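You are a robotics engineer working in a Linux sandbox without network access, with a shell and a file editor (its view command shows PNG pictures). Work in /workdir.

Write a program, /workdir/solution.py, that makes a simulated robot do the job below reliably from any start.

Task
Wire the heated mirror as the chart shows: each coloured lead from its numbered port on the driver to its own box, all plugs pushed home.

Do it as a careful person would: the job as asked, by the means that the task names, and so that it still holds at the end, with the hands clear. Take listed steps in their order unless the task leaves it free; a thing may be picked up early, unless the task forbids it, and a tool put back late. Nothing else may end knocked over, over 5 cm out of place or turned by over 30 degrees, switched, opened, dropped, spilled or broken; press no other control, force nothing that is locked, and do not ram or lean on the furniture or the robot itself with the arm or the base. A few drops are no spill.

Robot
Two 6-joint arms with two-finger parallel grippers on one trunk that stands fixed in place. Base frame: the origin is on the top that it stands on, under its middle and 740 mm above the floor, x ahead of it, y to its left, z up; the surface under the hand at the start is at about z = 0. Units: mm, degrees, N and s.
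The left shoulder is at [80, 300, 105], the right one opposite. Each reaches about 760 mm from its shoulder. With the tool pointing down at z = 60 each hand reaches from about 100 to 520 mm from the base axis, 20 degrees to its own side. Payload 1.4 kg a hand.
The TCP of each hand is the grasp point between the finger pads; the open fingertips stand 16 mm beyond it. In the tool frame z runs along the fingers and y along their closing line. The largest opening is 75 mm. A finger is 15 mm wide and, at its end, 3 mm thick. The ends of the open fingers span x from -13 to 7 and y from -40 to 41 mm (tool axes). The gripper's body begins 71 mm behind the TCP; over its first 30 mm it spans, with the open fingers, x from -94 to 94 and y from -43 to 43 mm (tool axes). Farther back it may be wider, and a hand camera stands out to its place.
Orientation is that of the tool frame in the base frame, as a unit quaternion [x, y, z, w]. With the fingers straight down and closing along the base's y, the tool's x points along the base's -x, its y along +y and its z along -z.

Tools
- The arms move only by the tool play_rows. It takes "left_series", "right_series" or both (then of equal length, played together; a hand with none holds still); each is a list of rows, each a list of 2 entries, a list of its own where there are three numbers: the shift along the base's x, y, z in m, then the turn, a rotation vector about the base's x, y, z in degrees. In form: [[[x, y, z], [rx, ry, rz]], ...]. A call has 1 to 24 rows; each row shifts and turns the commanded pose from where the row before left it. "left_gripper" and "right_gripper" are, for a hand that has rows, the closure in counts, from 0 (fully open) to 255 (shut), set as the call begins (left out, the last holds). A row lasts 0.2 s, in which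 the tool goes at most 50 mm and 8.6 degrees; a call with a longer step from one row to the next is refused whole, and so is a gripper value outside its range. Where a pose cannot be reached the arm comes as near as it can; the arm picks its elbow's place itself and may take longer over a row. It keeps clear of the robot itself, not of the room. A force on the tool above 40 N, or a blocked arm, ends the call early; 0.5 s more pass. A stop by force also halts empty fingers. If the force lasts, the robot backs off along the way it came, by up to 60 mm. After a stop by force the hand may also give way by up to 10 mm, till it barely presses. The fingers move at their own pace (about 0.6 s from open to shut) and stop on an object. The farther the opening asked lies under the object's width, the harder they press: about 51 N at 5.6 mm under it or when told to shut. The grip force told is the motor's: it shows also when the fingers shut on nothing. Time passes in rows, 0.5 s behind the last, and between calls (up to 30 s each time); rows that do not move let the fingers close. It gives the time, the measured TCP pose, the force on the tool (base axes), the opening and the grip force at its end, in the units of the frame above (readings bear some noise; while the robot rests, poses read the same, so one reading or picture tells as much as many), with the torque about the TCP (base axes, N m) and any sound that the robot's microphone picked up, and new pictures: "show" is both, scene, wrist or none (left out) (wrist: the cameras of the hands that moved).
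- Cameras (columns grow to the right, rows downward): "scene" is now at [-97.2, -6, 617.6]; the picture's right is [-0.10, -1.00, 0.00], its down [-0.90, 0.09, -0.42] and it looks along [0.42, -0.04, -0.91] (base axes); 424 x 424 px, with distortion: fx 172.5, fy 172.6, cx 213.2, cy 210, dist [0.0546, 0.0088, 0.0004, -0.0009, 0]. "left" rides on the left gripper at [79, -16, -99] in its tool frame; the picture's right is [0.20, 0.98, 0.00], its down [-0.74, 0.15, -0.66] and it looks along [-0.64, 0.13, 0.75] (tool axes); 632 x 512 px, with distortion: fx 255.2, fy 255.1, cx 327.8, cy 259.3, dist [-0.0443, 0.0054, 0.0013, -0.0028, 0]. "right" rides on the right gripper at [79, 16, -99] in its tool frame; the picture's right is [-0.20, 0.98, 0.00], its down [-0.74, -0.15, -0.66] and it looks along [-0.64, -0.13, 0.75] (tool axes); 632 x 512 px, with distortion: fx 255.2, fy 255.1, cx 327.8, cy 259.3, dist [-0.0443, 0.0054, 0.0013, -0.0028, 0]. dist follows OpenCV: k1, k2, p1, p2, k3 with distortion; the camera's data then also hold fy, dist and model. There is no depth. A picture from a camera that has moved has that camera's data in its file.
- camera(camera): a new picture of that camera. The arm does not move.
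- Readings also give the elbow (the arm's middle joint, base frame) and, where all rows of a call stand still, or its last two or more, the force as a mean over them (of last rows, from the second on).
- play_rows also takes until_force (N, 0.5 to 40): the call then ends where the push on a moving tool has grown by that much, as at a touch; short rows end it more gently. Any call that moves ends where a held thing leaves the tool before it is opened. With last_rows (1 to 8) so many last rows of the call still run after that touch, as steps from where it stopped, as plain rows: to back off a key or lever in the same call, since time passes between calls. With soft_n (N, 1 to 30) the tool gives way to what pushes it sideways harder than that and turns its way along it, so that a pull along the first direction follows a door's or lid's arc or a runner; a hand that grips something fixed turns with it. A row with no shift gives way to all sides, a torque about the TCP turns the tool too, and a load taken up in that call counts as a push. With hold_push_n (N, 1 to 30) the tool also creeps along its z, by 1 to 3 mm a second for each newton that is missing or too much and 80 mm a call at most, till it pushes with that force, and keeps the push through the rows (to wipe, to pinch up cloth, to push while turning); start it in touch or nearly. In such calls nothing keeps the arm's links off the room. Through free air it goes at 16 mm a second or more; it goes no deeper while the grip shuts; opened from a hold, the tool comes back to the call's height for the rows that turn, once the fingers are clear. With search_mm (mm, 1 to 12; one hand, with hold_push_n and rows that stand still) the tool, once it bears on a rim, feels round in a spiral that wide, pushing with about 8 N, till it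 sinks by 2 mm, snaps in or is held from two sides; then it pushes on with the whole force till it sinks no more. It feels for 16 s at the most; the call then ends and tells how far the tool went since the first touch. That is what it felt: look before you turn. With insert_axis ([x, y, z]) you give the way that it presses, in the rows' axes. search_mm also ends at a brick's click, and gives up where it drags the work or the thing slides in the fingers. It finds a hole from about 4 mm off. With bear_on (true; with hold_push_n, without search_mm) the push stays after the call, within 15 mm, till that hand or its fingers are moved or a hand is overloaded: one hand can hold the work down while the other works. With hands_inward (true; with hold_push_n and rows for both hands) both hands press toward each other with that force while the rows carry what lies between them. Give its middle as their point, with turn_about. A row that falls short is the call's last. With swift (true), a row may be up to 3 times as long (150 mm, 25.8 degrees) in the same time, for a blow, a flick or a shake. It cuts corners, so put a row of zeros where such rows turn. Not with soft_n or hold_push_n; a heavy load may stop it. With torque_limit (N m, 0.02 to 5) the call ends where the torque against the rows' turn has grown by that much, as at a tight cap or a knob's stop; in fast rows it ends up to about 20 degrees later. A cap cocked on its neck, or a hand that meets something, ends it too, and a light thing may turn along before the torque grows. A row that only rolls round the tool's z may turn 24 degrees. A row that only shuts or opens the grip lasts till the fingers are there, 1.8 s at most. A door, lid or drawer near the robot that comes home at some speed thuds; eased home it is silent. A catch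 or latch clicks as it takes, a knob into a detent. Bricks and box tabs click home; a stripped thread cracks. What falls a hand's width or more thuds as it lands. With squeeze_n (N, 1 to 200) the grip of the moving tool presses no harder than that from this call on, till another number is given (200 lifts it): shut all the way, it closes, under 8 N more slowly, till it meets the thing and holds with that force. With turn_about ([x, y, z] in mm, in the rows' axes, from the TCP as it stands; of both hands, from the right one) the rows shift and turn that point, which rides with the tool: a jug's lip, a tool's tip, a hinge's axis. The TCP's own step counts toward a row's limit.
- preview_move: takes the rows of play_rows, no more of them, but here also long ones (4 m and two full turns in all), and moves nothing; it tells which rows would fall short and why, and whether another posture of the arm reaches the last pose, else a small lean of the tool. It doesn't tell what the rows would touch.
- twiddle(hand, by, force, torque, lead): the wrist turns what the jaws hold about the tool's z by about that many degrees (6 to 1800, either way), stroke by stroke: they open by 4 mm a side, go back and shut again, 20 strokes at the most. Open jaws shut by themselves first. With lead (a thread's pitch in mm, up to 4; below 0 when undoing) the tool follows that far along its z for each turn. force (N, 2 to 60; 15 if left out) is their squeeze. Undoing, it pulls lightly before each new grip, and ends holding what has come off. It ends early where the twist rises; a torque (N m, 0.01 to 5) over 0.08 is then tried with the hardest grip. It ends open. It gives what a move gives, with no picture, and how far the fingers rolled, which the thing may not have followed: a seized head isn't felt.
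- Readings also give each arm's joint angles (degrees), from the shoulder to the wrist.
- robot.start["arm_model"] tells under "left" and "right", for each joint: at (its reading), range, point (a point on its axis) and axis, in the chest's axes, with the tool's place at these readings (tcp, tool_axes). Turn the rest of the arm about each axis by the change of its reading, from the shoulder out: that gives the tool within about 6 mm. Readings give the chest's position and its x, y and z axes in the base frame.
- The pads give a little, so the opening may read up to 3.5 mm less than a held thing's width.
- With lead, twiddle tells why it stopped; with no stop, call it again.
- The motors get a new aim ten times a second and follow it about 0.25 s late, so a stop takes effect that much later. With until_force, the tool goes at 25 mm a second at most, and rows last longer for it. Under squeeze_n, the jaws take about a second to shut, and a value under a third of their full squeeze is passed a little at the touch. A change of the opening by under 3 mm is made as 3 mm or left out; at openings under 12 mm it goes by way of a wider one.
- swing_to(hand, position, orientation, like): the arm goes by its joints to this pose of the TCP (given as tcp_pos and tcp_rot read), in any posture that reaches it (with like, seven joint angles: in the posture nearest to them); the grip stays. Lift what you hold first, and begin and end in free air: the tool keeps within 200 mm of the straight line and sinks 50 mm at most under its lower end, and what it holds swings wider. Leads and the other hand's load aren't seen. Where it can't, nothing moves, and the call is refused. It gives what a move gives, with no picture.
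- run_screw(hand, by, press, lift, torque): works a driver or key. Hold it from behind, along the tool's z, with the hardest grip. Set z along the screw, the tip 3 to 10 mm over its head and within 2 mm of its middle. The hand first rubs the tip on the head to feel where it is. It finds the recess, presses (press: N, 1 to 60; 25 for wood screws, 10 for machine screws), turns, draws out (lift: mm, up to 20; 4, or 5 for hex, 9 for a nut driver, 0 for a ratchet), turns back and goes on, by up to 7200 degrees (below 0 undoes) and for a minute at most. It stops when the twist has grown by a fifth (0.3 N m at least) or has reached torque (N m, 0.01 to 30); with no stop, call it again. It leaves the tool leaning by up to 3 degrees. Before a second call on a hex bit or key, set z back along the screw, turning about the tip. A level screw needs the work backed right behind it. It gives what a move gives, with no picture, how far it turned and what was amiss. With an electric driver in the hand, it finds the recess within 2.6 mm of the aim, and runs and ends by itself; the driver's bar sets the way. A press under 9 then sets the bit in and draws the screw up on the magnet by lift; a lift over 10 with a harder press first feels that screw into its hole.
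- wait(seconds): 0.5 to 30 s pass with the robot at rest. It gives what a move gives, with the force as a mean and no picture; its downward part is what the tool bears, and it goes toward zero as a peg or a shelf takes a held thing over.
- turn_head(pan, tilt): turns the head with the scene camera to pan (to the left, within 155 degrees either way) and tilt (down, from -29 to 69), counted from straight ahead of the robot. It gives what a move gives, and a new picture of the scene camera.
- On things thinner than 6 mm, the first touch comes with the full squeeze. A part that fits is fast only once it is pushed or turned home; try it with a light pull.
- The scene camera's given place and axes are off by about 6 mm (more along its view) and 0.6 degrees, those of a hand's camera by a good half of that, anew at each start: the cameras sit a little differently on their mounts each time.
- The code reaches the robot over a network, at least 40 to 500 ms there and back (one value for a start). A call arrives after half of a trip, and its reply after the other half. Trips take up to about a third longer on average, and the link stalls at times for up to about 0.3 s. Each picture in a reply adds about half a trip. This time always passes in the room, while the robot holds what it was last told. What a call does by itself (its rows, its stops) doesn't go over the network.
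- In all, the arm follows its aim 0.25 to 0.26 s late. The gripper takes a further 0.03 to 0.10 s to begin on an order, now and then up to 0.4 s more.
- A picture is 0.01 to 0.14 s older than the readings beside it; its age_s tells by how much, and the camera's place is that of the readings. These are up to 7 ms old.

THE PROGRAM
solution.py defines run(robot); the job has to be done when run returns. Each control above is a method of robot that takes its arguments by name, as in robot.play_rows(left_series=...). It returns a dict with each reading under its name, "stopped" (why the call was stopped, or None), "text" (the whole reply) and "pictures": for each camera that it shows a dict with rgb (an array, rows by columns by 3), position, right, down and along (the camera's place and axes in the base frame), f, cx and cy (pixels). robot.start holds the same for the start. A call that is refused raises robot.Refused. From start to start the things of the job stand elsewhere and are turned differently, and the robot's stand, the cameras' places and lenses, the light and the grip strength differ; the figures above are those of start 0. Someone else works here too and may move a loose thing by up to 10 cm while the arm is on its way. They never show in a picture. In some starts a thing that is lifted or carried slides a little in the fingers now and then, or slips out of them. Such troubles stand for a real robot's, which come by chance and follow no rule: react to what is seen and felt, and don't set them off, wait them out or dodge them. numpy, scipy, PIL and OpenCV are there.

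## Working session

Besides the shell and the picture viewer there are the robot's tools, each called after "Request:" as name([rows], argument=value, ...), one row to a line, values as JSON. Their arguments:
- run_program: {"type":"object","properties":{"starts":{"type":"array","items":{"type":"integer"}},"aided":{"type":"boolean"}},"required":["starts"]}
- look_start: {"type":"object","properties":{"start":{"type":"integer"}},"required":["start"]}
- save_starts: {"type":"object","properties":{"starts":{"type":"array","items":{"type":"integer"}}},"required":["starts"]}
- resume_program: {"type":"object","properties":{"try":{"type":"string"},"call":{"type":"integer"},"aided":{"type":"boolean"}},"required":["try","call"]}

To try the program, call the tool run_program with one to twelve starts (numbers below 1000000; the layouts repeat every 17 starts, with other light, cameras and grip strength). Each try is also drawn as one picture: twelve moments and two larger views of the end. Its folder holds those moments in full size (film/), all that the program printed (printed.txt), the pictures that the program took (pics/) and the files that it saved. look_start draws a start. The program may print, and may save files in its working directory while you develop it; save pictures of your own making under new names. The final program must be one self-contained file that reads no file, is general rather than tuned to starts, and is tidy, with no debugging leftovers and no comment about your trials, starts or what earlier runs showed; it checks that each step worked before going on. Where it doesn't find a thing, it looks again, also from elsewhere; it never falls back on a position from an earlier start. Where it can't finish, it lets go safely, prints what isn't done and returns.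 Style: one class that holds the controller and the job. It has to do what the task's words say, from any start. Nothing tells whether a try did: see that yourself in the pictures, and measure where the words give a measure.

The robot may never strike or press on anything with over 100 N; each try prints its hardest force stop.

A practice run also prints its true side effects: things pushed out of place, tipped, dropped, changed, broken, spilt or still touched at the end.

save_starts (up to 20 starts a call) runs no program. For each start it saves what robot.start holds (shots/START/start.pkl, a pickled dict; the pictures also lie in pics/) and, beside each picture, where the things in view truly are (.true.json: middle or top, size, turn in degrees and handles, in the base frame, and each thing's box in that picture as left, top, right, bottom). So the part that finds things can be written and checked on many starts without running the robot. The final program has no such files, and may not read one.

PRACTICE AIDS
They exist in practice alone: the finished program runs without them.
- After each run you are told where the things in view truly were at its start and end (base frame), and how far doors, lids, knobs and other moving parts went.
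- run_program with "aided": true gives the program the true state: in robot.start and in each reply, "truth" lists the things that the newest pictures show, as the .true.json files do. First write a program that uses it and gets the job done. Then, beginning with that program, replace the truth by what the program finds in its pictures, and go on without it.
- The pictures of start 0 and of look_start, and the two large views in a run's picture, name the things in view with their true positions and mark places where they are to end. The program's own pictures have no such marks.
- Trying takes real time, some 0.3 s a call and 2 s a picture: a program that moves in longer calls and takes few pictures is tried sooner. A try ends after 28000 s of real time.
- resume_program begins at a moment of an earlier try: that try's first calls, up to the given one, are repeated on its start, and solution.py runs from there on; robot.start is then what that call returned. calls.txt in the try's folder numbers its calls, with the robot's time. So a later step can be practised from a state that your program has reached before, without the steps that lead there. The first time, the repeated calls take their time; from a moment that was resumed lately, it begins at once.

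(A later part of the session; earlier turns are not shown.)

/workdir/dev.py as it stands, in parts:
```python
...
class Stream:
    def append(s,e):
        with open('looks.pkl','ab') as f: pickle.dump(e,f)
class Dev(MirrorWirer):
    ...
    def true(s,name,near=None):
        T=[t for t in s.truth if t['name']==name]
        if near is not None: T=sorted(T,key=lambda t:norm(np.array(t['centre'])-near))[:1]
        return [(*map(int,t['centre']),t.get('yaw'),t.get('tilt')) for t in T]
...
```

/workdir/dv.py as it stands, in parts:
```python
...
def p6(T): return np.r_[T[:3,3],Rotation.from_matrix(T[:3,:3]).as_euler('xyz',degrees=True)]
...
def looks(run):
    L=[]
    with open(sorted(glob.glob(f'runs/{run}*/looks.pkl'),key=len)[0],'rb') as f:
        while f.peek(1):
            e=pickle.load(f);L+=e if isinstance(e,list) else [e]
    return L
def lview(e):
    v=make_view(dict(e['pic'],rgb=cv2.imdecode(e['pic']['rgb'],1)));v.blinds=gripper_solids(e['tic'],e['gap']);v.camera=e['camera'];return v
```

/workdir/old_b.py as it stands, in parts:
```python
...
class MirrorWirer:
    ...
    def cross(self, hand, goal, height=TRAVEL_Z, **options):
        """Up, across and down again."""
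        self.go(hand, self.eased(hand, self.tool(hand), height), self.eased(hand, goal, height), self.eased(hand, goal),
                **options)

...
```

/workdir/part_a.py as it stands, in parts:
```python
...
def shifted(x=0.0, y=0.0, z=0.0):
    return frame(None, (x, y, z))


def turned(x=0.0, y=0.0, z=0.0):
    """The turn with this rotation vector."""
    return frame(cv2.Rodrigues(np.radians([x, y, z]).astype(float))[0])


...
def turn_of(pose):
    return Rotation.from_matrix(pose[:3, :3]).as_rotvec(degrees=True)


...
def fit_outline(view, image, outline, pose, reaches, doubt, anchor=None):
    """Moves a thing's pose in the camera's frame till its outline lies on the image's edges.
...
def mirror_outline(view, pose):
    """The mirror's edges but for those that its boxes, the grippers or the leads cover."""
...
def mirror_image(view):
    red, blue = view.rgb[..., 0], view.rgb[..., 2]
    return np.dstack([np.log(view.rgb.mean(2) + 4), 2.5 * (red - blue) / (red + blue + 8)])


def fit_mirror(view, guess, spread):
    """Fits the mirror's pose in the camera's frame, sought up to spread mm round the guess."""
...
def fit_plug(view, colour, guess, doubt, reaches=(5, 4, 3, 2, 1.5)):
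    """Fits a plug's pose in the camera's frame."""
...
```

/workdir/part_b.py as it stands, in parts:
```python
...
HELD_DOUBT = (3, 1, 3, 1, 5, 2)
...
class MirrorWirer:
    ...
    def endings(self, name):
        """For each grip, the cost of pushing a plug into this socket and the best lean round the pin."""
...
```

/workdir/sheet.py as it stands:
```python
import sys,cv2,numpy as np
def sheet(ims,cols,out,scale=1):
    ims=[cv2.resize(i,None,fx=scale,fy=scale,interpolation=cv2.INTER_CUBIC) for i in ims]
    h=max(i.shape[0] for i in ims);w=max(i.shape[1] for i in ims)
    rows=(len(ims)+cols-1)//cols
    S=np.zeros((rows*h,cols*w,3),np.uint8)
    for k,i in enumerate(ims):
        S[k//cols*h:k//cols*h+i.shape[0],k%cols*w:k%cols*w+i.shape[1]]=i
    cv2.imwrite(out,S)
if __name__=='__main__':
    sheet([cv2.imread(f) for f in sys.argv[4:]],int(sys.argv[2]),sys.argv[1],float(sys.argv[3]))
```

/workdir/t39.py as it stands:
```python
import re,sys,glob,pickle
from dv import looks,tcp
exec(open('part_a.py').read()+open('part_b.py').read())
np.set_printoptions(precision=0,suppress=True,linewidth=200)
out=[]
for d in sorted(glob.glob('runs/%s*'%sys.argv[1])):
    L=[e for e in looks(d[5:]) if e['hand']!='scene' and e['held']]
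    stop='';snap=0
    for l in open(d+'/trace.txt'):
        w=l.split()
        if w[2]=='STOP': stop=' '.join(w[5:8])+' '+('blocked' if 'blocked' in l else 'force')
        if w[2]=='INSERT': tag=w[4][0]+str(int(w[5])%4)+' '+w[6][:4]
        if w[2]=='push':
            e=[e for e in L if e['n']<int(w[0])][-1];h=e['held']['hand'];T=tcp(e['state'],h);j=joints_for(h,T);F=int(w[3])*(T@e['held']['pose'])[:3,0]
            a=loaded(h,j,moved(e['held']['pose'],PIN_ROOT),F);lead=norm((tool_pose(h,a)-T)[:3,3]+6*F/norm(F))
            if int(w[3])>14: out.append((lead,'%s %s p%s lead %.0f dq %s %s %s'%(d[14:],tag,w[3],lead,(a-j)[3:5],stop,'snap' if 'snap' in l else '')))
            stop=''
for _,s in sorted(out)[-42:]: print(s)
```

```bash
cd /workdir && cat dev.py; cat mk.sh tr.sh ev.py
```

```text
import pickle, time as _time, traceback
np.set_printoptions(precision=1, suppress=True, linewidth=200)
def p6(T): return np.r_[T[:3,3],Rotation.from_matrix(T[:3,:3]).as_euler('xyz',degrees=True)]
class Stream:
    def append(s,e):
        with open('looks.pkl','ab') as f: pickle.dump(e,f)
class Dev(MirrorWirer):
    def __init__(s,robot):
        super().__init__(robot); s.n=0; s.looks=Stream(); s.snaps={}; s.truth=robot.start.get('truth',[]); s.t0=_time.time(); s.ref=np.eye(4); s.npv=0
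    def say(s,*a):
        with open('trace.txt','a') as f: print('%3d %4.0f'%(s.n,s.state['time']),*a,file=f)
    def call(s,name,**k):
        try: o=super().call(name,**k)
        except Setback as e: s.say('REFUSED',e); raise
        s.n+=1
        if o.get('truth'): s.truth=o['truth']
        if o.get('pictures'): s.pic=o['pictures']
        if o.get('stopped'): s.say('STOP',o['stopped'][:160])
        if o.get('heard'): s.say('HEARD',o['heard'])
        odd=[l for l in o.get('text','').split('\n') if l.strip() and not l.startswith(('right_','left_','right joints','left joints','chest','head','time','stop','heard','picture','scene'))]
        if odd and name=='play_rows': s.say('TEXT',str(odd)[:300])
        if name=='preview_move' and 'short' in o['text'] and not getattr(s,'quiet',0): s.say('    preview',re.sub(r'row [\d, ]+\(','(',o['text'].replace('\n',' '))[:110])
        if name=='turn_head': s.looks.append(dict(n=s.n,hand='scene',pic=s.packed('scene')))
        return o
    def packed(s,c):
        pic=dict(s.pic[c]); pic['rgb']=cv2.imencode('.jpg',pic['rgb'],[cv2.IMWRITE_JPEG_QUALITY,97,cv2.IMWRITE_JPEG_SAMPLING_FACTOR,cv2.IMWRITE_JPEG_SAMPLING_FACTOR_444])[1]; return pic
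    def true(s,name,near=None):
        T=[t for t in s.truth if t['name']==name]
        if near is not None: T=sorted(T,key=lambda t:norm(np.array(t['centre'])-near))[:1]
        return [(*map(int,t['centre']),t.get('yaw'),t.get('tilt')) for t in T]
    def look(s,hand,spread=(13,)):
        b=s.tool(hand); v=super().look(hand,spread); s.view=v
        s.say('    look',hand[0],'%d %.2f'%(v.fit.good,v.fit.share) if spread else '-','' if v.registered else 'NOREG','corr',p6(inv(b)@s.tool(hand)),'F',s.state[hand+'_force'],'gap',s.gap(hand))
        s.looks.append(dict(n=s.n,hand=hand,pic=s.packed(hand),camera=v.camera,mirror=s.mirror,tic=s.tool_in_camera[hand],gap=s.gap(hand),reg=v.registered,truth=s.truth,held=dict(vars(s.held)) if s.held else None,seated=dict(s.seated),state={k:x for k,x in s.state.items() if k not in('pictures','truth','text')}))
        return v
    def follow(s,view,colour,expected,within):
        p=super().follow(view,colour,expected,within);s.say('   plug',p6(p),s.true(colour+' plug',p[:3,3])) if p is not None else s.say('LOST',colour,p6(expected),s.true(colour+' plug'));return p
    def seek(s,colour):
        n=s.n;p=super().seek(colour);s.say('  seek',colour,'calls',s.n-n,p6(inv(s.mirror)@p)[[0,1,2,4,5]],s.true(colour+' plug',p[:3,3]));return p
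    def fit_held(s,view):
        f=super().fit_held(view);s.heldtxt='none' if f is None else str(p6(f)[[0,1,2,4]]);return f
    def watch(s,spreads=None):
        r=super().watch(spreads);p=inv(s.mirror)@s.held_plug();T=s.true(s.held.colour+' plug',(s.mirror@p)[:3,3]);M=[t for t in s.truth if t['name']=='heated mirror'];tr=''
        if M: s.M=flat_pose(*M[0]['centre'][:2],0,M[0]['yaw']+90)
        if T and hasattr(s,'M'): tr=moved(inv(s.M@s.ref),T[0][:3])
        s.say('   at',p6(inv(s.ref)@p),'true',tr,T[0][4] if T else '','held',s.heldtxt,'' if s.held.secure else 'INSECURE %s'%moved(inv(s.held.pose),FINGERTIP),'' if s.view.registered else 'NOREG');return r
    def take(s,colour,plug,move):
        r=super().take(colour,plug,move)
        if r: s.say('  took',move.hand,move.index,'gap',s.gap(move.hand),'held',s.heldtxt)
        return r
    def carry(s,goal):
        s.high=0;super().carry(goal)
        if s.high: s.say('   CARRIED HIGH')
    def arch(s,hand,goal,height=TRAVEL_Z):
        if height==TRAVEL_Z: s.high=1
        return super().arch(hand,goal,height)
    def line_up(s,seat):
        r=super().line_up(seat)
        if not r: s.say('   LINEUP FAILED')
        return r
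    def advance(s,colour,name):
        s.snaps[s.n]=pickle.dumps({k:v for k,v in vars(s).items() if k in KEEP});s.say('ADVANCE',colour,name);super().advance(colour,name)
    def push(s,force):
        super().push(force);s.say('   push',force,s.sounds)
    def brace(s,name):
        n=s.n;super().brace(name);h=OTHER[s.held.hand];s.say('   braced',h,moved(inv(s.mirror)@s.tool(h),FINGERTIP),'tilt %.0f'%np.degrees(np.arccos(-s.tool(h)[2,2])),'calls',s.n-n)
    def depth_in(s,view,colour,name):
        d=super().depth_in(view,colour,name)
        if d is not None or name in s.seated: s.say('   depth',colour,name,d and round(d,1))
        return d
    def endings(s,name):
        n=s.n;s.quiet=True;c,l=super().endings(name);s.quiet=False;s.say(' endings',name,c,l,'calls',s.n-n);return c,l
    def plan(s,colour,plug,*e):
        M=super().plan(colour,plug,*e);name=e[0];i=int(np.argmin([m.cost for m in M]));m=M[i]
        s.say(' plan',colour,name,'from',p6(inv(s.mirror)@plug)[[0,1,5]],np.array([x.cost for x in M]),i,('END lean %d'%m.lean) if m.ends else p6(m.spot)[[0,1,5]]);return M
    def lay(s):
        s.ref=s.held.move.spot;s.say('LAY',s.held.colour,s.held.hand,s.held.move.index,p6(s.ref)[[0,1,5]]);super().lay()
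    def insert(s,name):
        m=s.held.move;s.ref=seat_of(name);s.say('INSERT',s.held.colour,s.held.hand,m.index,name,'lean',m.lean,'mirror',s.estimate[12:],s.true('heated mirror'));r=super().insert(name);s.say('SEATED' if r else 'FAILED',name,s.estimate[12:]);return r
    def inspect(s):
        s.snaps[s.n]=pickle.dumps({k:v for k,v in vars(s).items() if k in KEEP});s.say('INSPECT');super().inspect()
    def recover(s):
        import sys;s.say('SETBACK',sys.exc_info()[1]);s.backs=getattr(s,'backs',0)+1
        if s.backs>MAXBACK or s.n>MAXCALLS: raise RuntimeError('too many setbacks')
        super().recover()
    def save(s):
        s.say('END',len(s.seated),'real %.0f s cpu %.0f'%(_time.time()-s.t0,_time.process_time()));pickle.dump(s.snaps,open('snaps.pkl','wb'))
import re
KEEP=('estimate','covariance','residual','tool_in_camera','held','wiring','origins','last_seen','failures','fumbles','seated','cords','order')
RESUME=None;MAXBACK=4;MAXCALLS=1400
def run(robot):
    s=Dev(robot)
    try:
        if RESUME:
            vars(s).update(pickle.loads(pickle.load(open('/workdir/runs/%s/snaps.pkl'%RESUME[0],'rb'))[RESUME[1]]));s.n=RESUME[1];s.survey=lambda:None
        s.run()
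    except Exception: s.say('CRASH',traceback.format_exc()[-700:].replace('\n',' | '));print('CRASH',traceback.format_exc()[-80:])
    finally:s.save()
#!/bin/bash
cat part_a.py part_b.py dev.py "$@" > solution.py
python3 -c "import ast;ast.parse(open('solution.py').read())"
#!/bin/bash
# tr.sh run from to : terse trace
awk -v a=${2:-0} -v b=${3:-9999} '$1>=a && $1<=b' runs/$1/trace.txt | grep -v "${4:- look \| plug \[\|ADVANCE}" | sed -E 's/\[ +/[/g; s/ +/ /g; s/ brace \[.*//; s/ \[\(.*//; s/\. / /g' | cut -c1-${W:-150}
# ev.py RUN [from to]: one line per advance
import re,sys
def sq(s): return re.sub(r'\.(?=[ \]])','',re.sub(r' +',' ',s).replace('[ ','[').replace(' ]',']'))
def ints(s): return '(%s)'%','.join('%d'%round(float(x)) for x in re.findall(r'-?\d+\.?\d*',s))
a,b=(int(sys.argv[2]),int(sys.argv[3])) if len(sys.argv)>2 else (0,9999)
line='';last=None;rep=0
def flush():
    global line,last,rep
    k=re.sub(r'^\d+ |\(.*?\)','',line)
    if k==last and 'SEATED' not in k: rep+=1
    else:
        if rep: print('   ... x%d'%rep)
        rep=0
        if line: print(line)
    last=k;line=''
for l in open('runs/%s/trace.txt'%sys.argv[1]):
    w=l.split()
    if not w or not w[0].isdigit() or not a<=int(w[0])<=b: continue
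    k=w[2]
    if k=='ADVANCE': flush();line='%s %s>%s'%(w[0],w[3][:3],''.join(w[4:]))
    elif k=='seek': m=re.search(r'\[(.*?)\]',l).group(1).split();line+=' @'+ints(' '.join([m[0],m[1],m[4]]))
    elif k=='LAY': line+=' LAY %s%d%s'%(w[4][0],int(w[5])%4,ints(re.search(r'\[(.*?)\]',l).group(1)))
    elif k=='INSERT': line+=' INS %s%d/%s'%(w[4][0],int(w[5])%4,w[w.index('lean')+1])
    elif k=='push': line+=' p'+w[3]
    elif k in('SEATED','FAILED','LOST','LINEUP','CARRIED','INSPECT','STOP','TEXT'): line+=' '+k
    elif k in('SETBACK','CRASH','END','NOTE'): line+=' '+k+' '+' '.join(w[3:])[-60:]
    elif k=='depth' and 'INSPECT' in line: line+=' '+w[-1]
flush();flush()
```

```bash
cd /workdir && ls; ls shots | head -30; ls shots/3 shots/3/pics; cat t37.py; cat t40.py; cat dv.py; cat film.py show.py
```

```text
ba.py
ba0.pkl
ba1.pkl
ba2.pkl
bak25_a.py
bak25_b.py
body.pkl
cam.py
dev.py
devbase.py
dv.py
e1.py
e2.py
e3.py
e4.py
e5.py
e6.py
e7.py
e8.py
ev.py
film.py
kin.py
mirrors.pkl
mk.sh
old_a.py
old_b.py
part_a.py
part_a_old.py
part_b.py
pics
poses0.pkl
reg.py
runs
sheet.py
shots
show.py
solution.py
start0
t1.py
t10.py
t11.py
t12.py
t13.py
t14.py
t15.py
t16.py
t17.py
t18.py
t19.py
t2.py
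t20.py
t21.py
t22.py
t23.py
t24.py
t25.py
t26.py
t27.py
t28.py
t29.py
t3.py
t30.py
t31.py
t32.py
t33.py
t34.py
t35.py
t36.py
t37.py
t38.py
t39.py
t4.py
t40.py
t5.py
t6.py
t7.py
t8.py
t9.py
tr.sh
v
views12.pkl
0
1
10
11
12
13
14
15
16
2
3
4
5
6
7
8
9
shots/3:
pics
start.pkl

shots/3/pics:
000_left.json
000_left.png
000_left.true.json
000_right.json
000_right.png
000_right.true.json
000_scene.json
000_scene.png
000_scene.true.json
# offline check of the planner over all layouts: sequence of moves for each plug
import json,glob,time,sys,pickle
exec(open('part_a.py').read()+open('part_b.py').read())
np.set_printoptions(precision=0,suppress=True,linewidth=200)
class R:
    start={}
M=pickle.load(open('mirrors.pkl','rb'))
class S(MirrorWirer):
    def firmest_push(s,hand,joints,point,axis):
        b=base_clearance(hand,tool_pose(hand,loaded(hand,joints,point,29*axis)));return 29 if b>0 else 23 if b>-20 else 0
W={'yellow':['1','LAMP A'],'blue':['2','SENSOR'],'red':['3','HEATER'],'green':['4','LAMP B']}
for st in map(int,sys.argv[1:]):
    T=[t for f in glob.glob(f'shots/{st}/pics/*.true.json') for t in (lambda j:j if isinstance(j,list) else j.get('things',[]))(json.load(open(f)))]
    s=S(R);s.estimate[12:]=M[st];s.wiring=W;print(st,s.estimate[12:])
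    for c in ('green','yellow','blue','red'):
        P=[t for t in T if t['name']==c+' plug']
        if not P: continue
        t=min(P,key=lambda t:norm(np.array(t['centre'])-s.mirror[:3,3]));plug=flat_pose(*t['centre'],180+wrapped(2*(t['yaw']+90))/2);s.origins[c]=plug;txt=''
        for name in W[c][::-1]:
            E=s.endings(name);txt+=' || %s from %s:'%(name,np.r_[moved(inv(s.mirror),plug[:3,3])[:2],heading_of((inv(s.mirror)@plug)[:,0])])
            for i in range(5):
                m=min(s.plan(c,plug,name,*E),key=lambda m:m.cost);txt+=' %s%d(%.1f)'%(m.hand[0],m.index%4,m.cost)
                if m.ends or np.isinf(m.cost): break
                txt+=str(np.r_[m.spot[:2,3],heading_of(m.spot[:,0])]);plug=s.mirror@m.spot
            s.seated[name]=c;s.expect_other_end(c,name);p=s.last_seen[c];plug=flat_pose(*p[:2],7,heading_of(p-s.anchor(c)))
        print('  ',c[:3],' '.join(txt.replace('. ',' ').replace('.]',']').split()).replace('[ ','['))
import re,glob,sys,numpy as np
np.set_printoptions(precision=1,suppress=True,linewidth=200)
def nums(s): return np.array([float(x) for x in re.findall(r'-?\d+\.?\d*',s)])
out=[]
for f in sorted(glob.glob('runs/%s*/trace.txt'%sys.argv[1])):
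    L=open(f).read().split('\n');last=None
    for i,l in enumerate(L):
        w=l.split()
        if 'INSERT' in l: tag='%s %s %s%d'%(f[14:16].strip('/'),w[3][:3],w[4][0],int(w[5])%4);last=None
        if ' seek ' in l: fr=nums(re.search(r'\[(.*?)\]',l).group(1))
        if ' took ' in l: tk=l[l.index('held')+5:]
        m=re.search(r' at \[(.*?)\] true \[(.*?)\] (\d+) held (\[.*?\]|none)',l)
        if m: last=(nums(m.group(1)),nums(m.group(2)),int(m.group(3)),w[0])
        if ' push 14' in l and last:
            b,t,tilt,n=last;t=t-[2*('blu' in tag),0,0];rest=' '.join(L[i:i+40]);end=re.search(r'SEATED|FAILED| push 14 ',rest[25:]);seg=rest[:25+end.end()] if end else rest
            res=re.findall(r'push (\d+) snap',seg);nx=re.search(r' true \[(.*?)\]',seg)
            out.append((tag.split()[2][1],'%s n%s from y%d p%d| err %s pitch bel %.0f true %d | tipz %.1f tipy %.1f first %s -> %s %s'%(tag,n,fr[1],fr[3],b[:3]-t,b[4],90-tilt,t[2]-(23.5+4*('blu' in tag))*np.radians(90-tilt),t[1]+24*np.radians(b[5]),nums(tk)[-1:] ,'snap'+res[0] if res else 'no',nums(nx.group(1))[0] if nx else '')));last=None
for _,s in sorted(out,key=lambda o:o[0]): print(re.sub(' +',' ',s).replace('[ ','[').replace(' ]',']'))
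import pickle,json,time,glob
from part_a import *
import part_a as A
from sheet import sheet
np.set_printoptions(precision=1,suppress=True,linewidth=170)
def bgr(v,sc=1): return cv2.resize(np.clip(v.rgb[...,::-1],0,255).astype(np.uint8),None,fx=sc,fy=sc,interpolation=cv2.INTER_CUBIC)
def dots(im,uv,sc,col,r=1):
    for u in uv: cv2.circle(im,tuple(((u+.5)*sc-.5).round().astype(int)),r,col,-1)
def drawplug(im,v,pose,c,sc):
    dots(im,project(v,moved(pose,plug_outline(v,pose,c)[:,:3])),sc,(255,0,255));dots(im,project(v,moved(pose,[[A.BODY[0]+PIN_LENGTH[c],0,0]])),sc,(255,255,0),2)
def drawmirror(im,v,pose,sc): dots(im,project(v,moved(pose,mirror_outline(v,pose)[:,:3])),sc,(0,200,0))
def p6(T): return np.r_[T[:3,3],Rotation.from_matrix(T[:3,:3]).as_euler('xyz',degrees=True)]
def tcp(o,h): return frame(Rotation.from_quat(o[h+'_tcp_rot']).as_matrix(),o[h+'_tcp_pos'])
def looks(run):
    L=[]
    with open(sorted(glob.glob(f'runs/{run}*/looks.pkl'),key=len)[0],'rb') as f:
        while f.peek(1):
            e=pickle.load(f);L+=e if isinstance(e,list) else [e]
    return L
def lview(e):
    v=make_view(dict(e['pic'],rgb=cv2.imdecode(e['pic']['rgb'],1)));v.blinds=gripper_solids(e['tic'],e['gap']);v.camera=e['camera'];return v
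# film.py RUN:idx ... : crops of the film frames round the table
import sys,glob,cv2
from sheet import sheet
ims=[]
for a in sys.argv[1:]:
    r,ix=a.split(':');F=sorted(glob.glob(f'runs/{r}/film/*.png'))
    for i in ix.split(','):
        im=cv2.imread(F[int(i)]);im=cv2.resize(im[110:260,195:465],None,fx=2,fy=2,interpolation=cv2.INTER_CUBIC)
        cv2.putText(im,r[4:]+' '+F[int(i)].split('/')[-1][:-4],(5,18),0,.55,(255,0,255),2);ims.append(im)
sheet(ims,min(3,len(ims)),'v/a.png')
# show.py run n1 n2 ... : hand pictures with fitted mirror drawn
import sys
from dv import *
ims=[];run=None
for a in sys.argv[1:]:
    if '_' in a: L=looks(a);continue
    e=min([e for e in L if e['hand']!='scene'],key=lambda e:abs(e['n']-int(a)));v=lview(e);im=bgr(v)
    drawmirror(im,v,inv(e['camera'])@e['mirror'],1)
    if e['held']: drawplug(im,v,e['tic']@e['held']['pose'],e['held']['colour'],1)
    cv2.putText(im,'%d %s %s'%(e['n'],e['hand'],e['reg']),(5,20),0,.6,(255,0,255),2);ims.append(im[:400,40:600])
sheet(ims,min(len(ims),3),'v/a.png')
```

```bash
cd /workdir && python3 ev.py 026_start14; ls runs/026_start14 runs/026_start14/film | head -40
```

```text
14 gre>LAMPB @(-15,340,178) LAY r3(-20,-120,-84)
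41 gre>LAMPB @(-19,-113,-90) INS r0/0 p14 p19 SEATED
79 gre>4 @(-47,222,94) INS r0/0 p14 p19 SEATED
118 yel>LAMPA @(-103,-369,-160) LAY r1(-95,-15,96)
167 yel>LAMPA @(-94,-15,98) INS r0/10 SETBACK the free hand cannot hold the mirror
239 yel>LAMPA @(66,150,20) TEXT
   ... x1
265 yel>LAMPA @(66,150,20) TEXT TEXT
   ... x1
293 yel>LAMPA @(66,150,21) TEXT LAY l1(10,150,24)
326 yel>LAMPA @(16,161,60) INS r0/30 p14 p14 SEATED
395 yel>1 @(-66,-219,-96) INS r0/20 p14 SEATED
429 blu>SENSOR @(-17,426,176) LAY l1(-80,30,-144)
451 blu>SENSOR @(-77,34,-115) INS r1/0 LINEUP FAILED LAY r1(-35,-90,-72)
487 blu>SENSOR @(-39,-97,-70) INS r0/0 p14 p19 p24 SEATED
527 blu>2 @(-33,297,83) INS r0/10 p14 p19 p24 p29 p14 p19 STOP p24 STOP p29 FAILED
608 blu>2 @(38,28,-12) INS r0/10 LINEUP FAILED LAY r0(-35,90,60)
639 blu>2 @(-32,92,55) INS r0/10 p14 p19 STOP p24 STOP p29 FAILED
686 blu>2 @(62,21,0)
704 blu>2 @(62,21,0) INS l2/-10 p14 p19 p24 STOP p29 SEATED
740 red>HEATER @(-75,-448,-161) LAY r1(-95,30,96)
790 red>HEATER @(-93,28,98) INS l3/0 p14 p19 p24 SEATED
829 red>3 @(-70,-314,-90) INS r0/0 p14 p19 SEATED INSPECT -0.7 0.4 -0.7 -1.2 3.0 -1.0 -0.4 -1.0 SETBACK None END 8 real 2505 s cpu 167
runs/026_start14:
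calls.txt
film
film.png
looks.pkl
pics
printed.txt
snaps.pkl
solution.py
trace.txt

runs/026_start14/film:
00_0s.png
01_36s.png
02_87s.png
03_151s.png
04_243s.png
05_367s.png
06_589s.png
07_733s.png
08_905s.png
09_1125s.png
10_1331s.png
11_1601s.png
```

View /workdir/runs/026_start14/film.png

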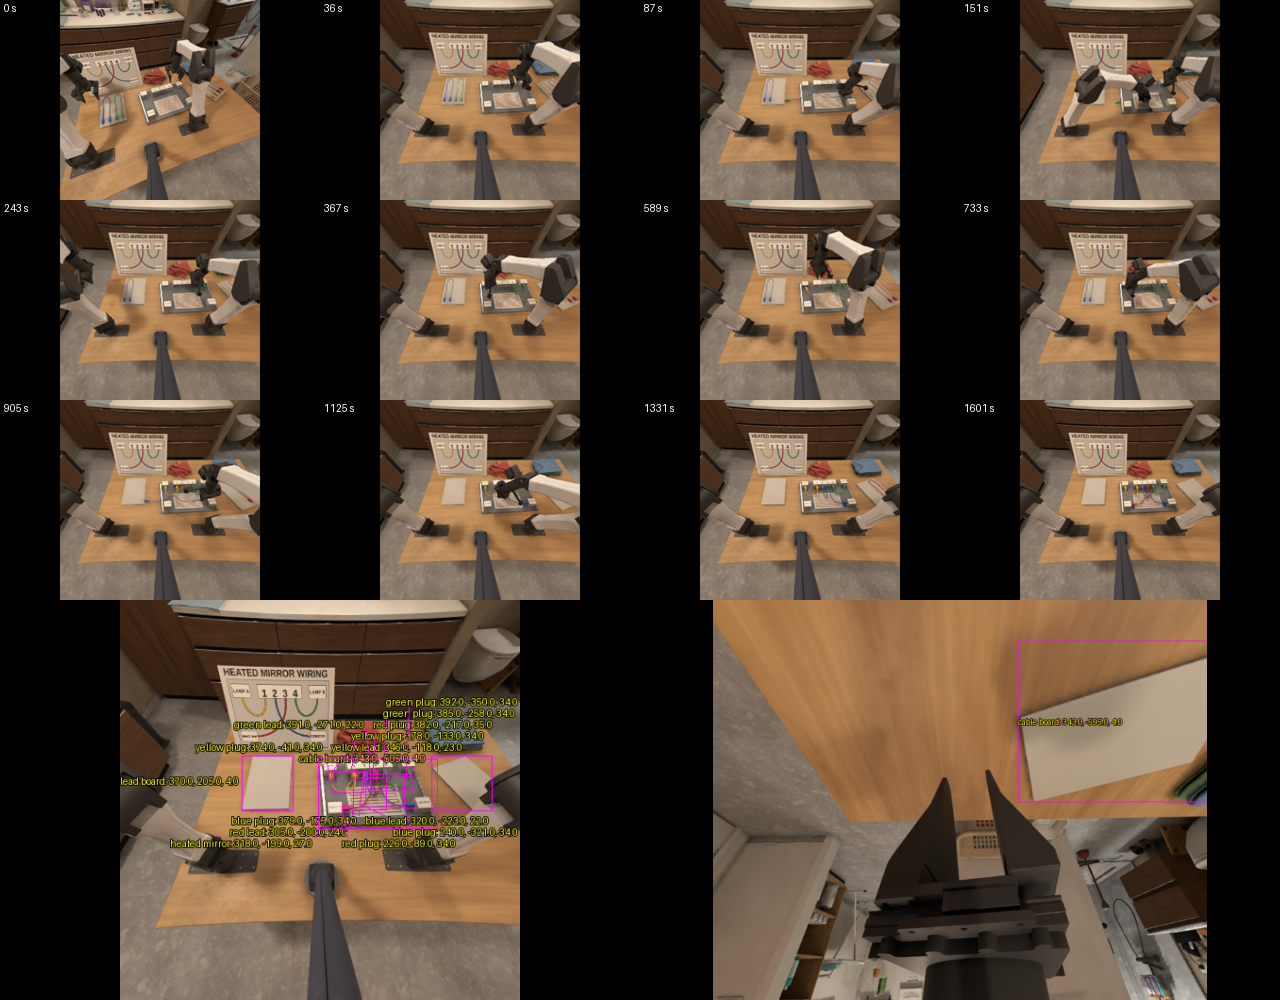

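```bash
cd /workdir && cat > t41.py <<'E'
import re,glob,sys,numpy as np
def nums(s): return np.array([float(x) for x in re.findall(r'-?\d+\.?\d*',s)])
for f in sorted(glob.glob('runs/%s*/trace.txt'%sys.argv[1])):
    L=open(f).read().split('\n');o={};cur=None;pend=None
    for l in L:
        w=l.split()
        if 'INSERT' in l: c=w[3][:3];cur='';o.setdefault(c=='blu',[]).append('')
        if ' push ' in l: pend=w[3];o[c=='blu'][-1]+=' %s%s'%(w[3],'!' if 'snap' in l else '')
        m=re.search(r' at \[(.*?)\] true \[(.*?)\] (\d+)',l)
        if m and pend and not o[c=='blu'][-1].endswith('!'): o[c=='blu'][-1]+=':%.0f'%(nums(m.group(2))[0]-2*(c=='blu'))
        if m: pend=None
    for k in sorted(o): print(f[5:16],'B' if k else '-',' |'.join(x for x in o[k] if x)[:230])
E
python3 t41.py 026; python3 t41.py 025
```

```text
026_start0/ -  14! | 14:-11 14:-12 14:-10 19! | 14:-4 | 14:-3 19! |:-31 14:-4 19! | 14:-10 14!
026_start0/ B  14:-8 19:-8 24:-7
026_start10 - 
026_start12 -  14! | 14:-4 19! | 14:-3 | 14:-4 | 14:-4 19:-1 | 14:-11 14:-9 19:-9 24:-8 29:-18 | 14!
026_start12 B  14! |:-33 | 14:-14 14:-13 14!
026_start14 -  14:-3 19! |:-35 14:-2 19! | 14:-10 14! |:-33 14! | 14:-6 19:-6 24! |:-36 14:-4 19!
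026_start14 B  14:-3 19:-2 24! |:-42 14:-16 19:-16 24:-18 29:-17 14:-17 19:-17 24:-17 29:-19 | 14:-4 19:-3 24:-3 29:-2 | 14:-3 19:-3 24:-1 29!
026_start3/ -  14:-9 14:-3 19! |:-31 14:-4 19! | 14:-10 14:-5 19! |:-37 14:-7 19:-6 24:-6 29:-4 | 14:-4 19:-4 24:-4 29:-2 | 14:-5 | 14:-5 19! |:-34 14!
026_start3/ B  14:-3 19:-2 24! |:-47 | 14:-6 19:-5 24:-5 29:-5 | 14:-5 19:-5 24:-5 29:-5 | 14:-5 19:-4 24:-3 29!
026_start4/ -  14:-3 19!
026_start5/ - 
025_start0/ -  14! | 14:-10 14:-10 14:-10 | 14:-10 14:-10 14:-5 19:-2 24! |:-30 14:-7 | 14:-5 | 14:-9 14:-9 14:-4 19! |:-29
025_start0/ B  14:-3 19! | 14:-12 14:-13 | 14:-12
025_start1/ -  14:-4 19! |:-31 | 14:-9 14:-9 14:-4 19:-3 24! |:-36 14:-4 19! |:-30 14:-9 14:-9 14! | 14:-9 14:-9 14:-3 19:-3 24:-9 | 14:-3 19:-3 24:-3 29:-8 14:-9 14:-3 19:-3 24:-8 | 14:-3 19:-3 24:-3 29:-8 14:-4 19:-3 24:-9 14:-4 19:-4 24:-9 |
025_start1/ B :-35 14:-13 14:-13 14:-13 | 14! | 14:-4 19!
025_start12 -  14!
025_start4/ -  14! | 14:-8 14:-8 14:-8 | 14:-8 14:-8 14! |:-29 14:-9 14:-9 | 14:-6 19:-6 24:-7 29:-10 | 14:-4 19! |:-32 | 14:-10 14:-10 14:-10 | 14:-10 14:-10
```

```bash
cd /workdir && cat > t42.py <<'E'
# dataset: in-hand measurement vs truth for grasps, at views well away from a face
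from dv import *
exec(open('part_b.py').read())
import os
out=[]
for run in sorted(glob.glob('runs/02[56]_*')):
    if not os.path.exists(run+'/looks.pkl'): continue
    L=looks(run[5:]);G={}
    for e in L:
        h=e.get('held')
        if h and h['hand']==e['hand']: G.setdefault(h['taken'].tobytes(),[]).append(e)
    for es in G.values():
        h=es[0]['held'];p0=inv(es[0]['mirror'])@es[0]['camera']@es[0]['tic']@h['taken'];rows=[]
        for e in [e for e in es[1:] if e['reg']][:4]:
            T=[t for t in e['truth'] if t['name']==h['colour']+' plug'];P=e['camera']@e['tic']@h['taken']
            if not T: continue
            t=min(T,key=lambda t:norm(np.array(t['centre'])-P[:3,3]))
            if norm(np.array(t['centre'])-P[:3,3])>25: continue
            v=lview(e);c=e['tic'];fit=fit_plug(v,h['colour'],c@e['held']['pose'],HELD_DOUBT)
            if fit.share<.55: continue
            slip=inv(c@h['taken'])@fit.pose;s=-inv(c@h['taken'])[:3,3];s/=norm(s);Q=e['camera']@fit.pose;sz=(P[:3,:3]@s)[2]
            am=slip[:3,3]@s;at=am+(t['centre'][2]-Q[2,3])/sz
            pm=turn_of(slip)[1];pt=90-t['tilt']+np.degrees(np.arcsin(P[2,0]))
            rows.append((am,at,pm,pt,norm(np.cross(slip[:3,3],s)),fit.share,slip[1,3]))
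        if rows: out.append(dict(run=run[5:],n=es[0]['n'],c=h['colour'],fw=h['taken'][0,0]<0,glass=abs(p0[1,3])<199 and abs(p0[0,3])<139,z0=p0[2,3],rows=np.array(rows),gap=es[1]['gap']))
pickle.dump(out,open('inhand.pkl','wb'))
for fw in (1,0):
  for g in (1,0):
    R=np.array([np.median(o['rows'],0) for o in out if o['fw']==fw and o['glass']==g and o['gap']<13.8])
    if len(R)<3: continue
    q=lambda x:np.percentile(x,[5,25,50,75,95])
    print('fw',fw,'glass',g,len(R),'a_true',q(R[:,1]),'a_meas-true',q(R[:,0]-R[:,1]),'\n     p_true',q(R[:,3]),'p_meas-true',q(R[:,2]-R[:,3]),'perp',q(R[:,4]))
E
python3 t42.py; python3 -c "
import json;j=json.load(open('/workdir/shots/3/pics/000_scene.true.json'));j=j if isinstance(j,list) else j['things'];print([t for t in j if 'plug' in t['name']][:1])"
```

```text
fw 1 glass 1 120 a_true [-3.1  0.   0.8  1.6  3.7] a_meas-true [-6.  -3.5 -1.7 -0.7  0.8] 
     p_true [-2.2  0.1  0.8  1.3  2.9] p_meas-true [-3.5 -1.6 -0.6  0.5  1.5] perp [0.1 0.2 0.4 0.7 1.4]
fw 1 glass 0 10 a_true [-9.  -2.9 -1.4 -0.1  1.5] a_meas-true [-1.9 -0.8 -0.   1.8  4.7] 
     p_true [-3.   0.1  0.4  2.7  4.6] p_meas-true [-3.2 -2.4 -2.2 -1.3  1.9] perp [0.2 0.3 0.9 1.2 2.3]
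fw 0 glass 1 37 a_true [-4.3 -1.3 -0.3  0.3  1.2] a_meas-true [-3.1 -1.8 -1.   0.6  4.7] 
     p_true [-5.4 -1.7  0.   2.   7.4] p_meas-true [-4.5 -2.2 -1.8 -0.   3.4] perp [0.2 0.4 0.6 0.8 1.8]
fw 0 glass 0 23 a_true [-4.4 -2.9 -0.4  0.4  1.3] a_meas-true [-2.6 -1.4 -0.2  0.8  4. ] 
     p_true [-6.1 -3.3 -0.8  2.6  3.7] p_meas-true [-4.9 -2.6 -1.3 -0.1  1.2] perp [0.2 0.4 0.7 0.9 1.2]
[{'name': 'yellow plug', 'centre': [247.0, -557.0, 15.0], 'size': [13.0, 13.0, 48.0], 'yaw': -96.0, 'tilt': 90, 'foot_top_z': [8.0, 21.0], 'box': [290, 173, 296, 181]}]
```

```bash
cd /workdir && grep -h "STOP" runs/026*/trace.txt | cut -c1-130 | sed -E 's/ +/ /g' | head -24; python3 t39.py 026_start14 2>&1 | head -24 | cut -c1-170
```

```text
1233 2045 STOP stopped in row 12 (left hand): the arm was blocked (hand on the other arm); the commanded pose is now the measured 
1254 2074 STOP stopped in row 12 (right hand): the force on the tool passed its limit at 40 N (the readings are from after the sto
592 1071 STOP stopped in row 14 (right hand): the arm was blocked; the commanded pose is now the measured one
601 1077 STOP stopped in row 13 (right hand): the arm was blocked; the commanded pose is now the measured one
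676 1190 STOP stopped in row 15 (right hand): the arm was blocked; the commanded pose is now the measured one
679 1195 STOP stopped in row 12 (right hand): the arm was blocked; the commanded pose is now the measured one
737 1315 STOP stopped in row 12 (left hand): the force on the tool passed its limit at 40 N (the readings are from after the stop)
274 479 STOP stopped in row 14 (right hand): the arm was blocked; the commanded pose is now the measured one
277 483 STOP stopped in row 12 (right hand): the arm was blocked; the commanded pose is now the measured one
312 541 STOP stopped in row 14 (right hand): the arm was blocked; the commanded pose is now the measured one
315 544 STOP stopped in row 12 (right hand): the arm was blocked; the commanded pose is now the measured one
455 771 STOP stopped in row 14 (right hand): the arm was blocked; the commanded pose is now the measured one
458 775 STOP stopped in row 12 (left hand): the force on the tool passed its limit at 44 N (the readings are from after the stop)
493 839 STOP stopped in row 13 (left hand): the arm was blocked; the commanded pose is now the measured one
758 1337 STOP stopped in row 13 (left hand): the arm was blocked; the commanded pose is now the measured one
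14 r0 SENS p19 lead 65 dq [ -1. -17.]  
14 r0 SENS p24 lead 81 dq [ -1. -22.]  snap
14 l2 2 p19 lead 126 dq [-7. 14.]  
14 l3 HEAT p19 lead 127 dq [23.  5.]  
14 r0 LAMP p19 lead 142 dq [-23.   5.]  snap
14 r0 2 p19 lead 145 dq [-24.  -4.]  
14 r0 2 p19 lead 146 dq [-24.  -4.]  
14 r0 2 p19 lead 147 dq [-23.  -4.]  
14 r0 3 p19 lead 147 dq [-24.  -2.]  snap
14 l3 HEAT p24 lead 148 dq [28.  6.]  snap
14 r0 4 p19 lead 150 dq [-24.  -0.]  snap
14 l2 2 p24 lead 155 dq [-9. 17.]  
14 r0 2 p24 lead 183 dq [-30.  -5.]  
14 r0 2 p24 lead 183 dq [-30.  -5.] row 14 (right blocked 
14 r0 2 p24 lead 185 dq [-29.  -5.] row 15 (right blocked 
14 l2 2 p29 lead 185 dq [-11.  20.] row 12 (left force snap
14 r0 2 p29 lead 211 dq [-36.  -6.] row 13 (right blocked 
14 r0 2 p29 lead 219 dq [-35.  -6.] row 12 (right blocked 
14 r0 2 p29 lead 219 dq [-36.  -6.]  
```

```bash
cd /workdir
cp part_a.py bak26_a.py; cp part_b.py bak26_b.py; python3 ev.py 026_start10 | cut -c1-200 | head -12; grep -a "TEXT\|preview" runs/026_start10/trace.txt | tail -4 | cut -c1-260; python3 show.py 026_start16 8 11 14
```

```text
14 yel>LAMPA @(-57,-302,-177) LAY r2(-95,-45,120)
33 yel>LAMPA @(-86,-45,122) INS r0/30 SETBACK the free hand cannot hold the mirror LAY r0(10,150,36)
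114 yel>LAMPA @(10,152,78) LAY r0(10,150,36)
   ... x2
180 yel>LAMPA @(-74,-221,-112) TEXT LAY r3(-80,-30,144) TEXT SETBACK the right hand did not arrive LAY r3(-80,-30,144) TEXT TEXT TEXT
207 yel>LAMPA TEXT SETBACK the right hand did not arrive TEXT
   ... x1
213 yel>LAMPA TEXT SETBACK the right hand did not arrive CRASH ^^^^^^^^^^^^^^^^^^^^^^^^ | RuntimeError: too many setbacks | END 0 real 464 s cpu 36
209  315 TEXT ["right hand out of reach, approached as far as the arm can: row 1 (row 1: the arm would meet the robot's body; short by 24.0 mm and 0.0 degrees)"]
211  317 TEXT ["right hand out of reach, approached as far as the arm can: row 1 (row 1: the arm would meet the robot's body; short by 22.0 mm and 0.0 degrees)"]
212  318 TEXT ["right hand out of reach, approached as far as the arm can: row 1 (row 1: the arm would meet the robot's body; short by 22.0 mm and 0.0 degrees)"]
214  320 TEXT ["right hand out of reach, approached as far as the arm can: row 1 (row 1: the arm would meet the robot's body; short by 23.0 mm and 0.0 degrees)"]
```

View /workdir/v/a.png

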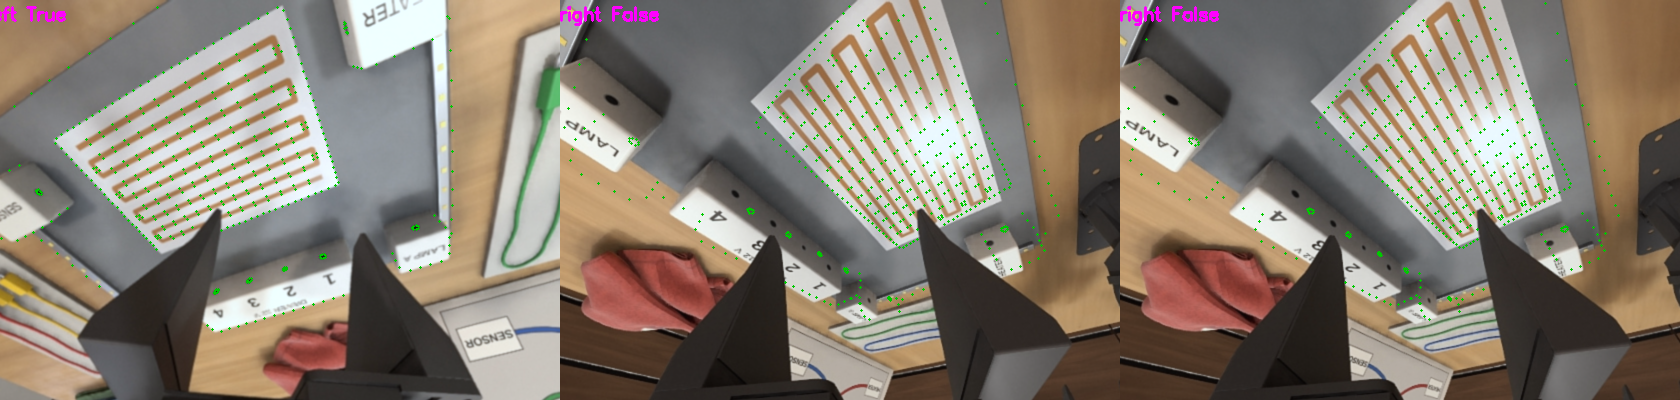

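```bash
cd /workdir && cat > t43.py <<'E'
from dv import *
L=[e for e in looks('026_start16') if e['hand']=='right']
rng=np.random.default_rng(0)
for e in L[:3]:
    v=lview(e);g=inv(e['camera'])@e['mirror'];im=mirror_image(v);o=mirror_outline(v,g);doubt=np.array([25,25,15,5,5,5]);t=time.time();F=[]
    for i in range(300):
        s=turned(*rng.normal(0,3,3))@shifted(*rng.normal(0,10,3))@g
        F.append(fit_outline(v,im,o[::2],s,(8,5,3),doubt))
    F.sort(key=lambda f:-f.good);f=fit_mirror(v,F[0].pose,0);f0=fit_mirror(v,g,39)
    tool=e['camera']@e['tic'];true=e['mirror']@inv(f.pose)@e['tic']
    print(e['n'],'old %.0f %.2f new %.0f %.2f'%(f0.good,f0.share,f.good,f.share),[int(x.good) for x in F[:8]],'tool err',(true-tool)[:3,3],turn_of(true@inv(tool)),'%.1fs'%(time.time()-t))
print(p6(inv(L[0]['tic'])))
E
python3 t43.py; grep -a " look " runs/026_start16/trace.txt | head -5 | cut -c1-110
```

```text
13 old 250 0.57 new 426 0.91 [205, 205, 200, 190, 162, 149, 135, 123] tool err [ 0.3  8.1 -3.5] [-0.5 -1.9  7.4] 1.4s
15 old 212 0.54 new 379 0.89 [185, 185, 185, 185, 185, 184, 184, 157] tool err [ 3.5  6.1 -4.5] [-0.4 -1.3  7.2] 1.3s
17 old 59 0.14 new 353 0.89 [170, 159, 158, 157, 151, 131, 129, 118] tool err [-2.2  9.8 -3.1] [-0.6 -2.2  7.2] 1.3s
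[ 74.9  16.7 -96.1 -41.1   0.3 101.8]
  8   17     look l 445 0.93  corr [ 6.3  6.9  0.6 -2.2  1.8 -0.2] F [-0.8, 0.5, -0.6] gap 74.9
 13   31     look r 249 0.57 NOREG corr [ 0.  0.  0.  0.  0. -0.] F [-6.6, -12.0, -5.6] gap 74.9
 15   34     look r 94 0.22 NOREG corr [0. 0. 0. 0. 0. 0.] F [1.6, 3.0, 0.8] gap 74.9
 17   37     look r 67 0.16 NOREG corr [ 0.  0. -0. -0.  0. -0.] F [-7.5, -12.3, -6.6] gap 74.9
 22   51     look l 449 0.92  corr [-0.  -0.1  0.3 -0.2 -0.1  0.1] F [-2.0, 1.7, -1.9] gap 74.9
```

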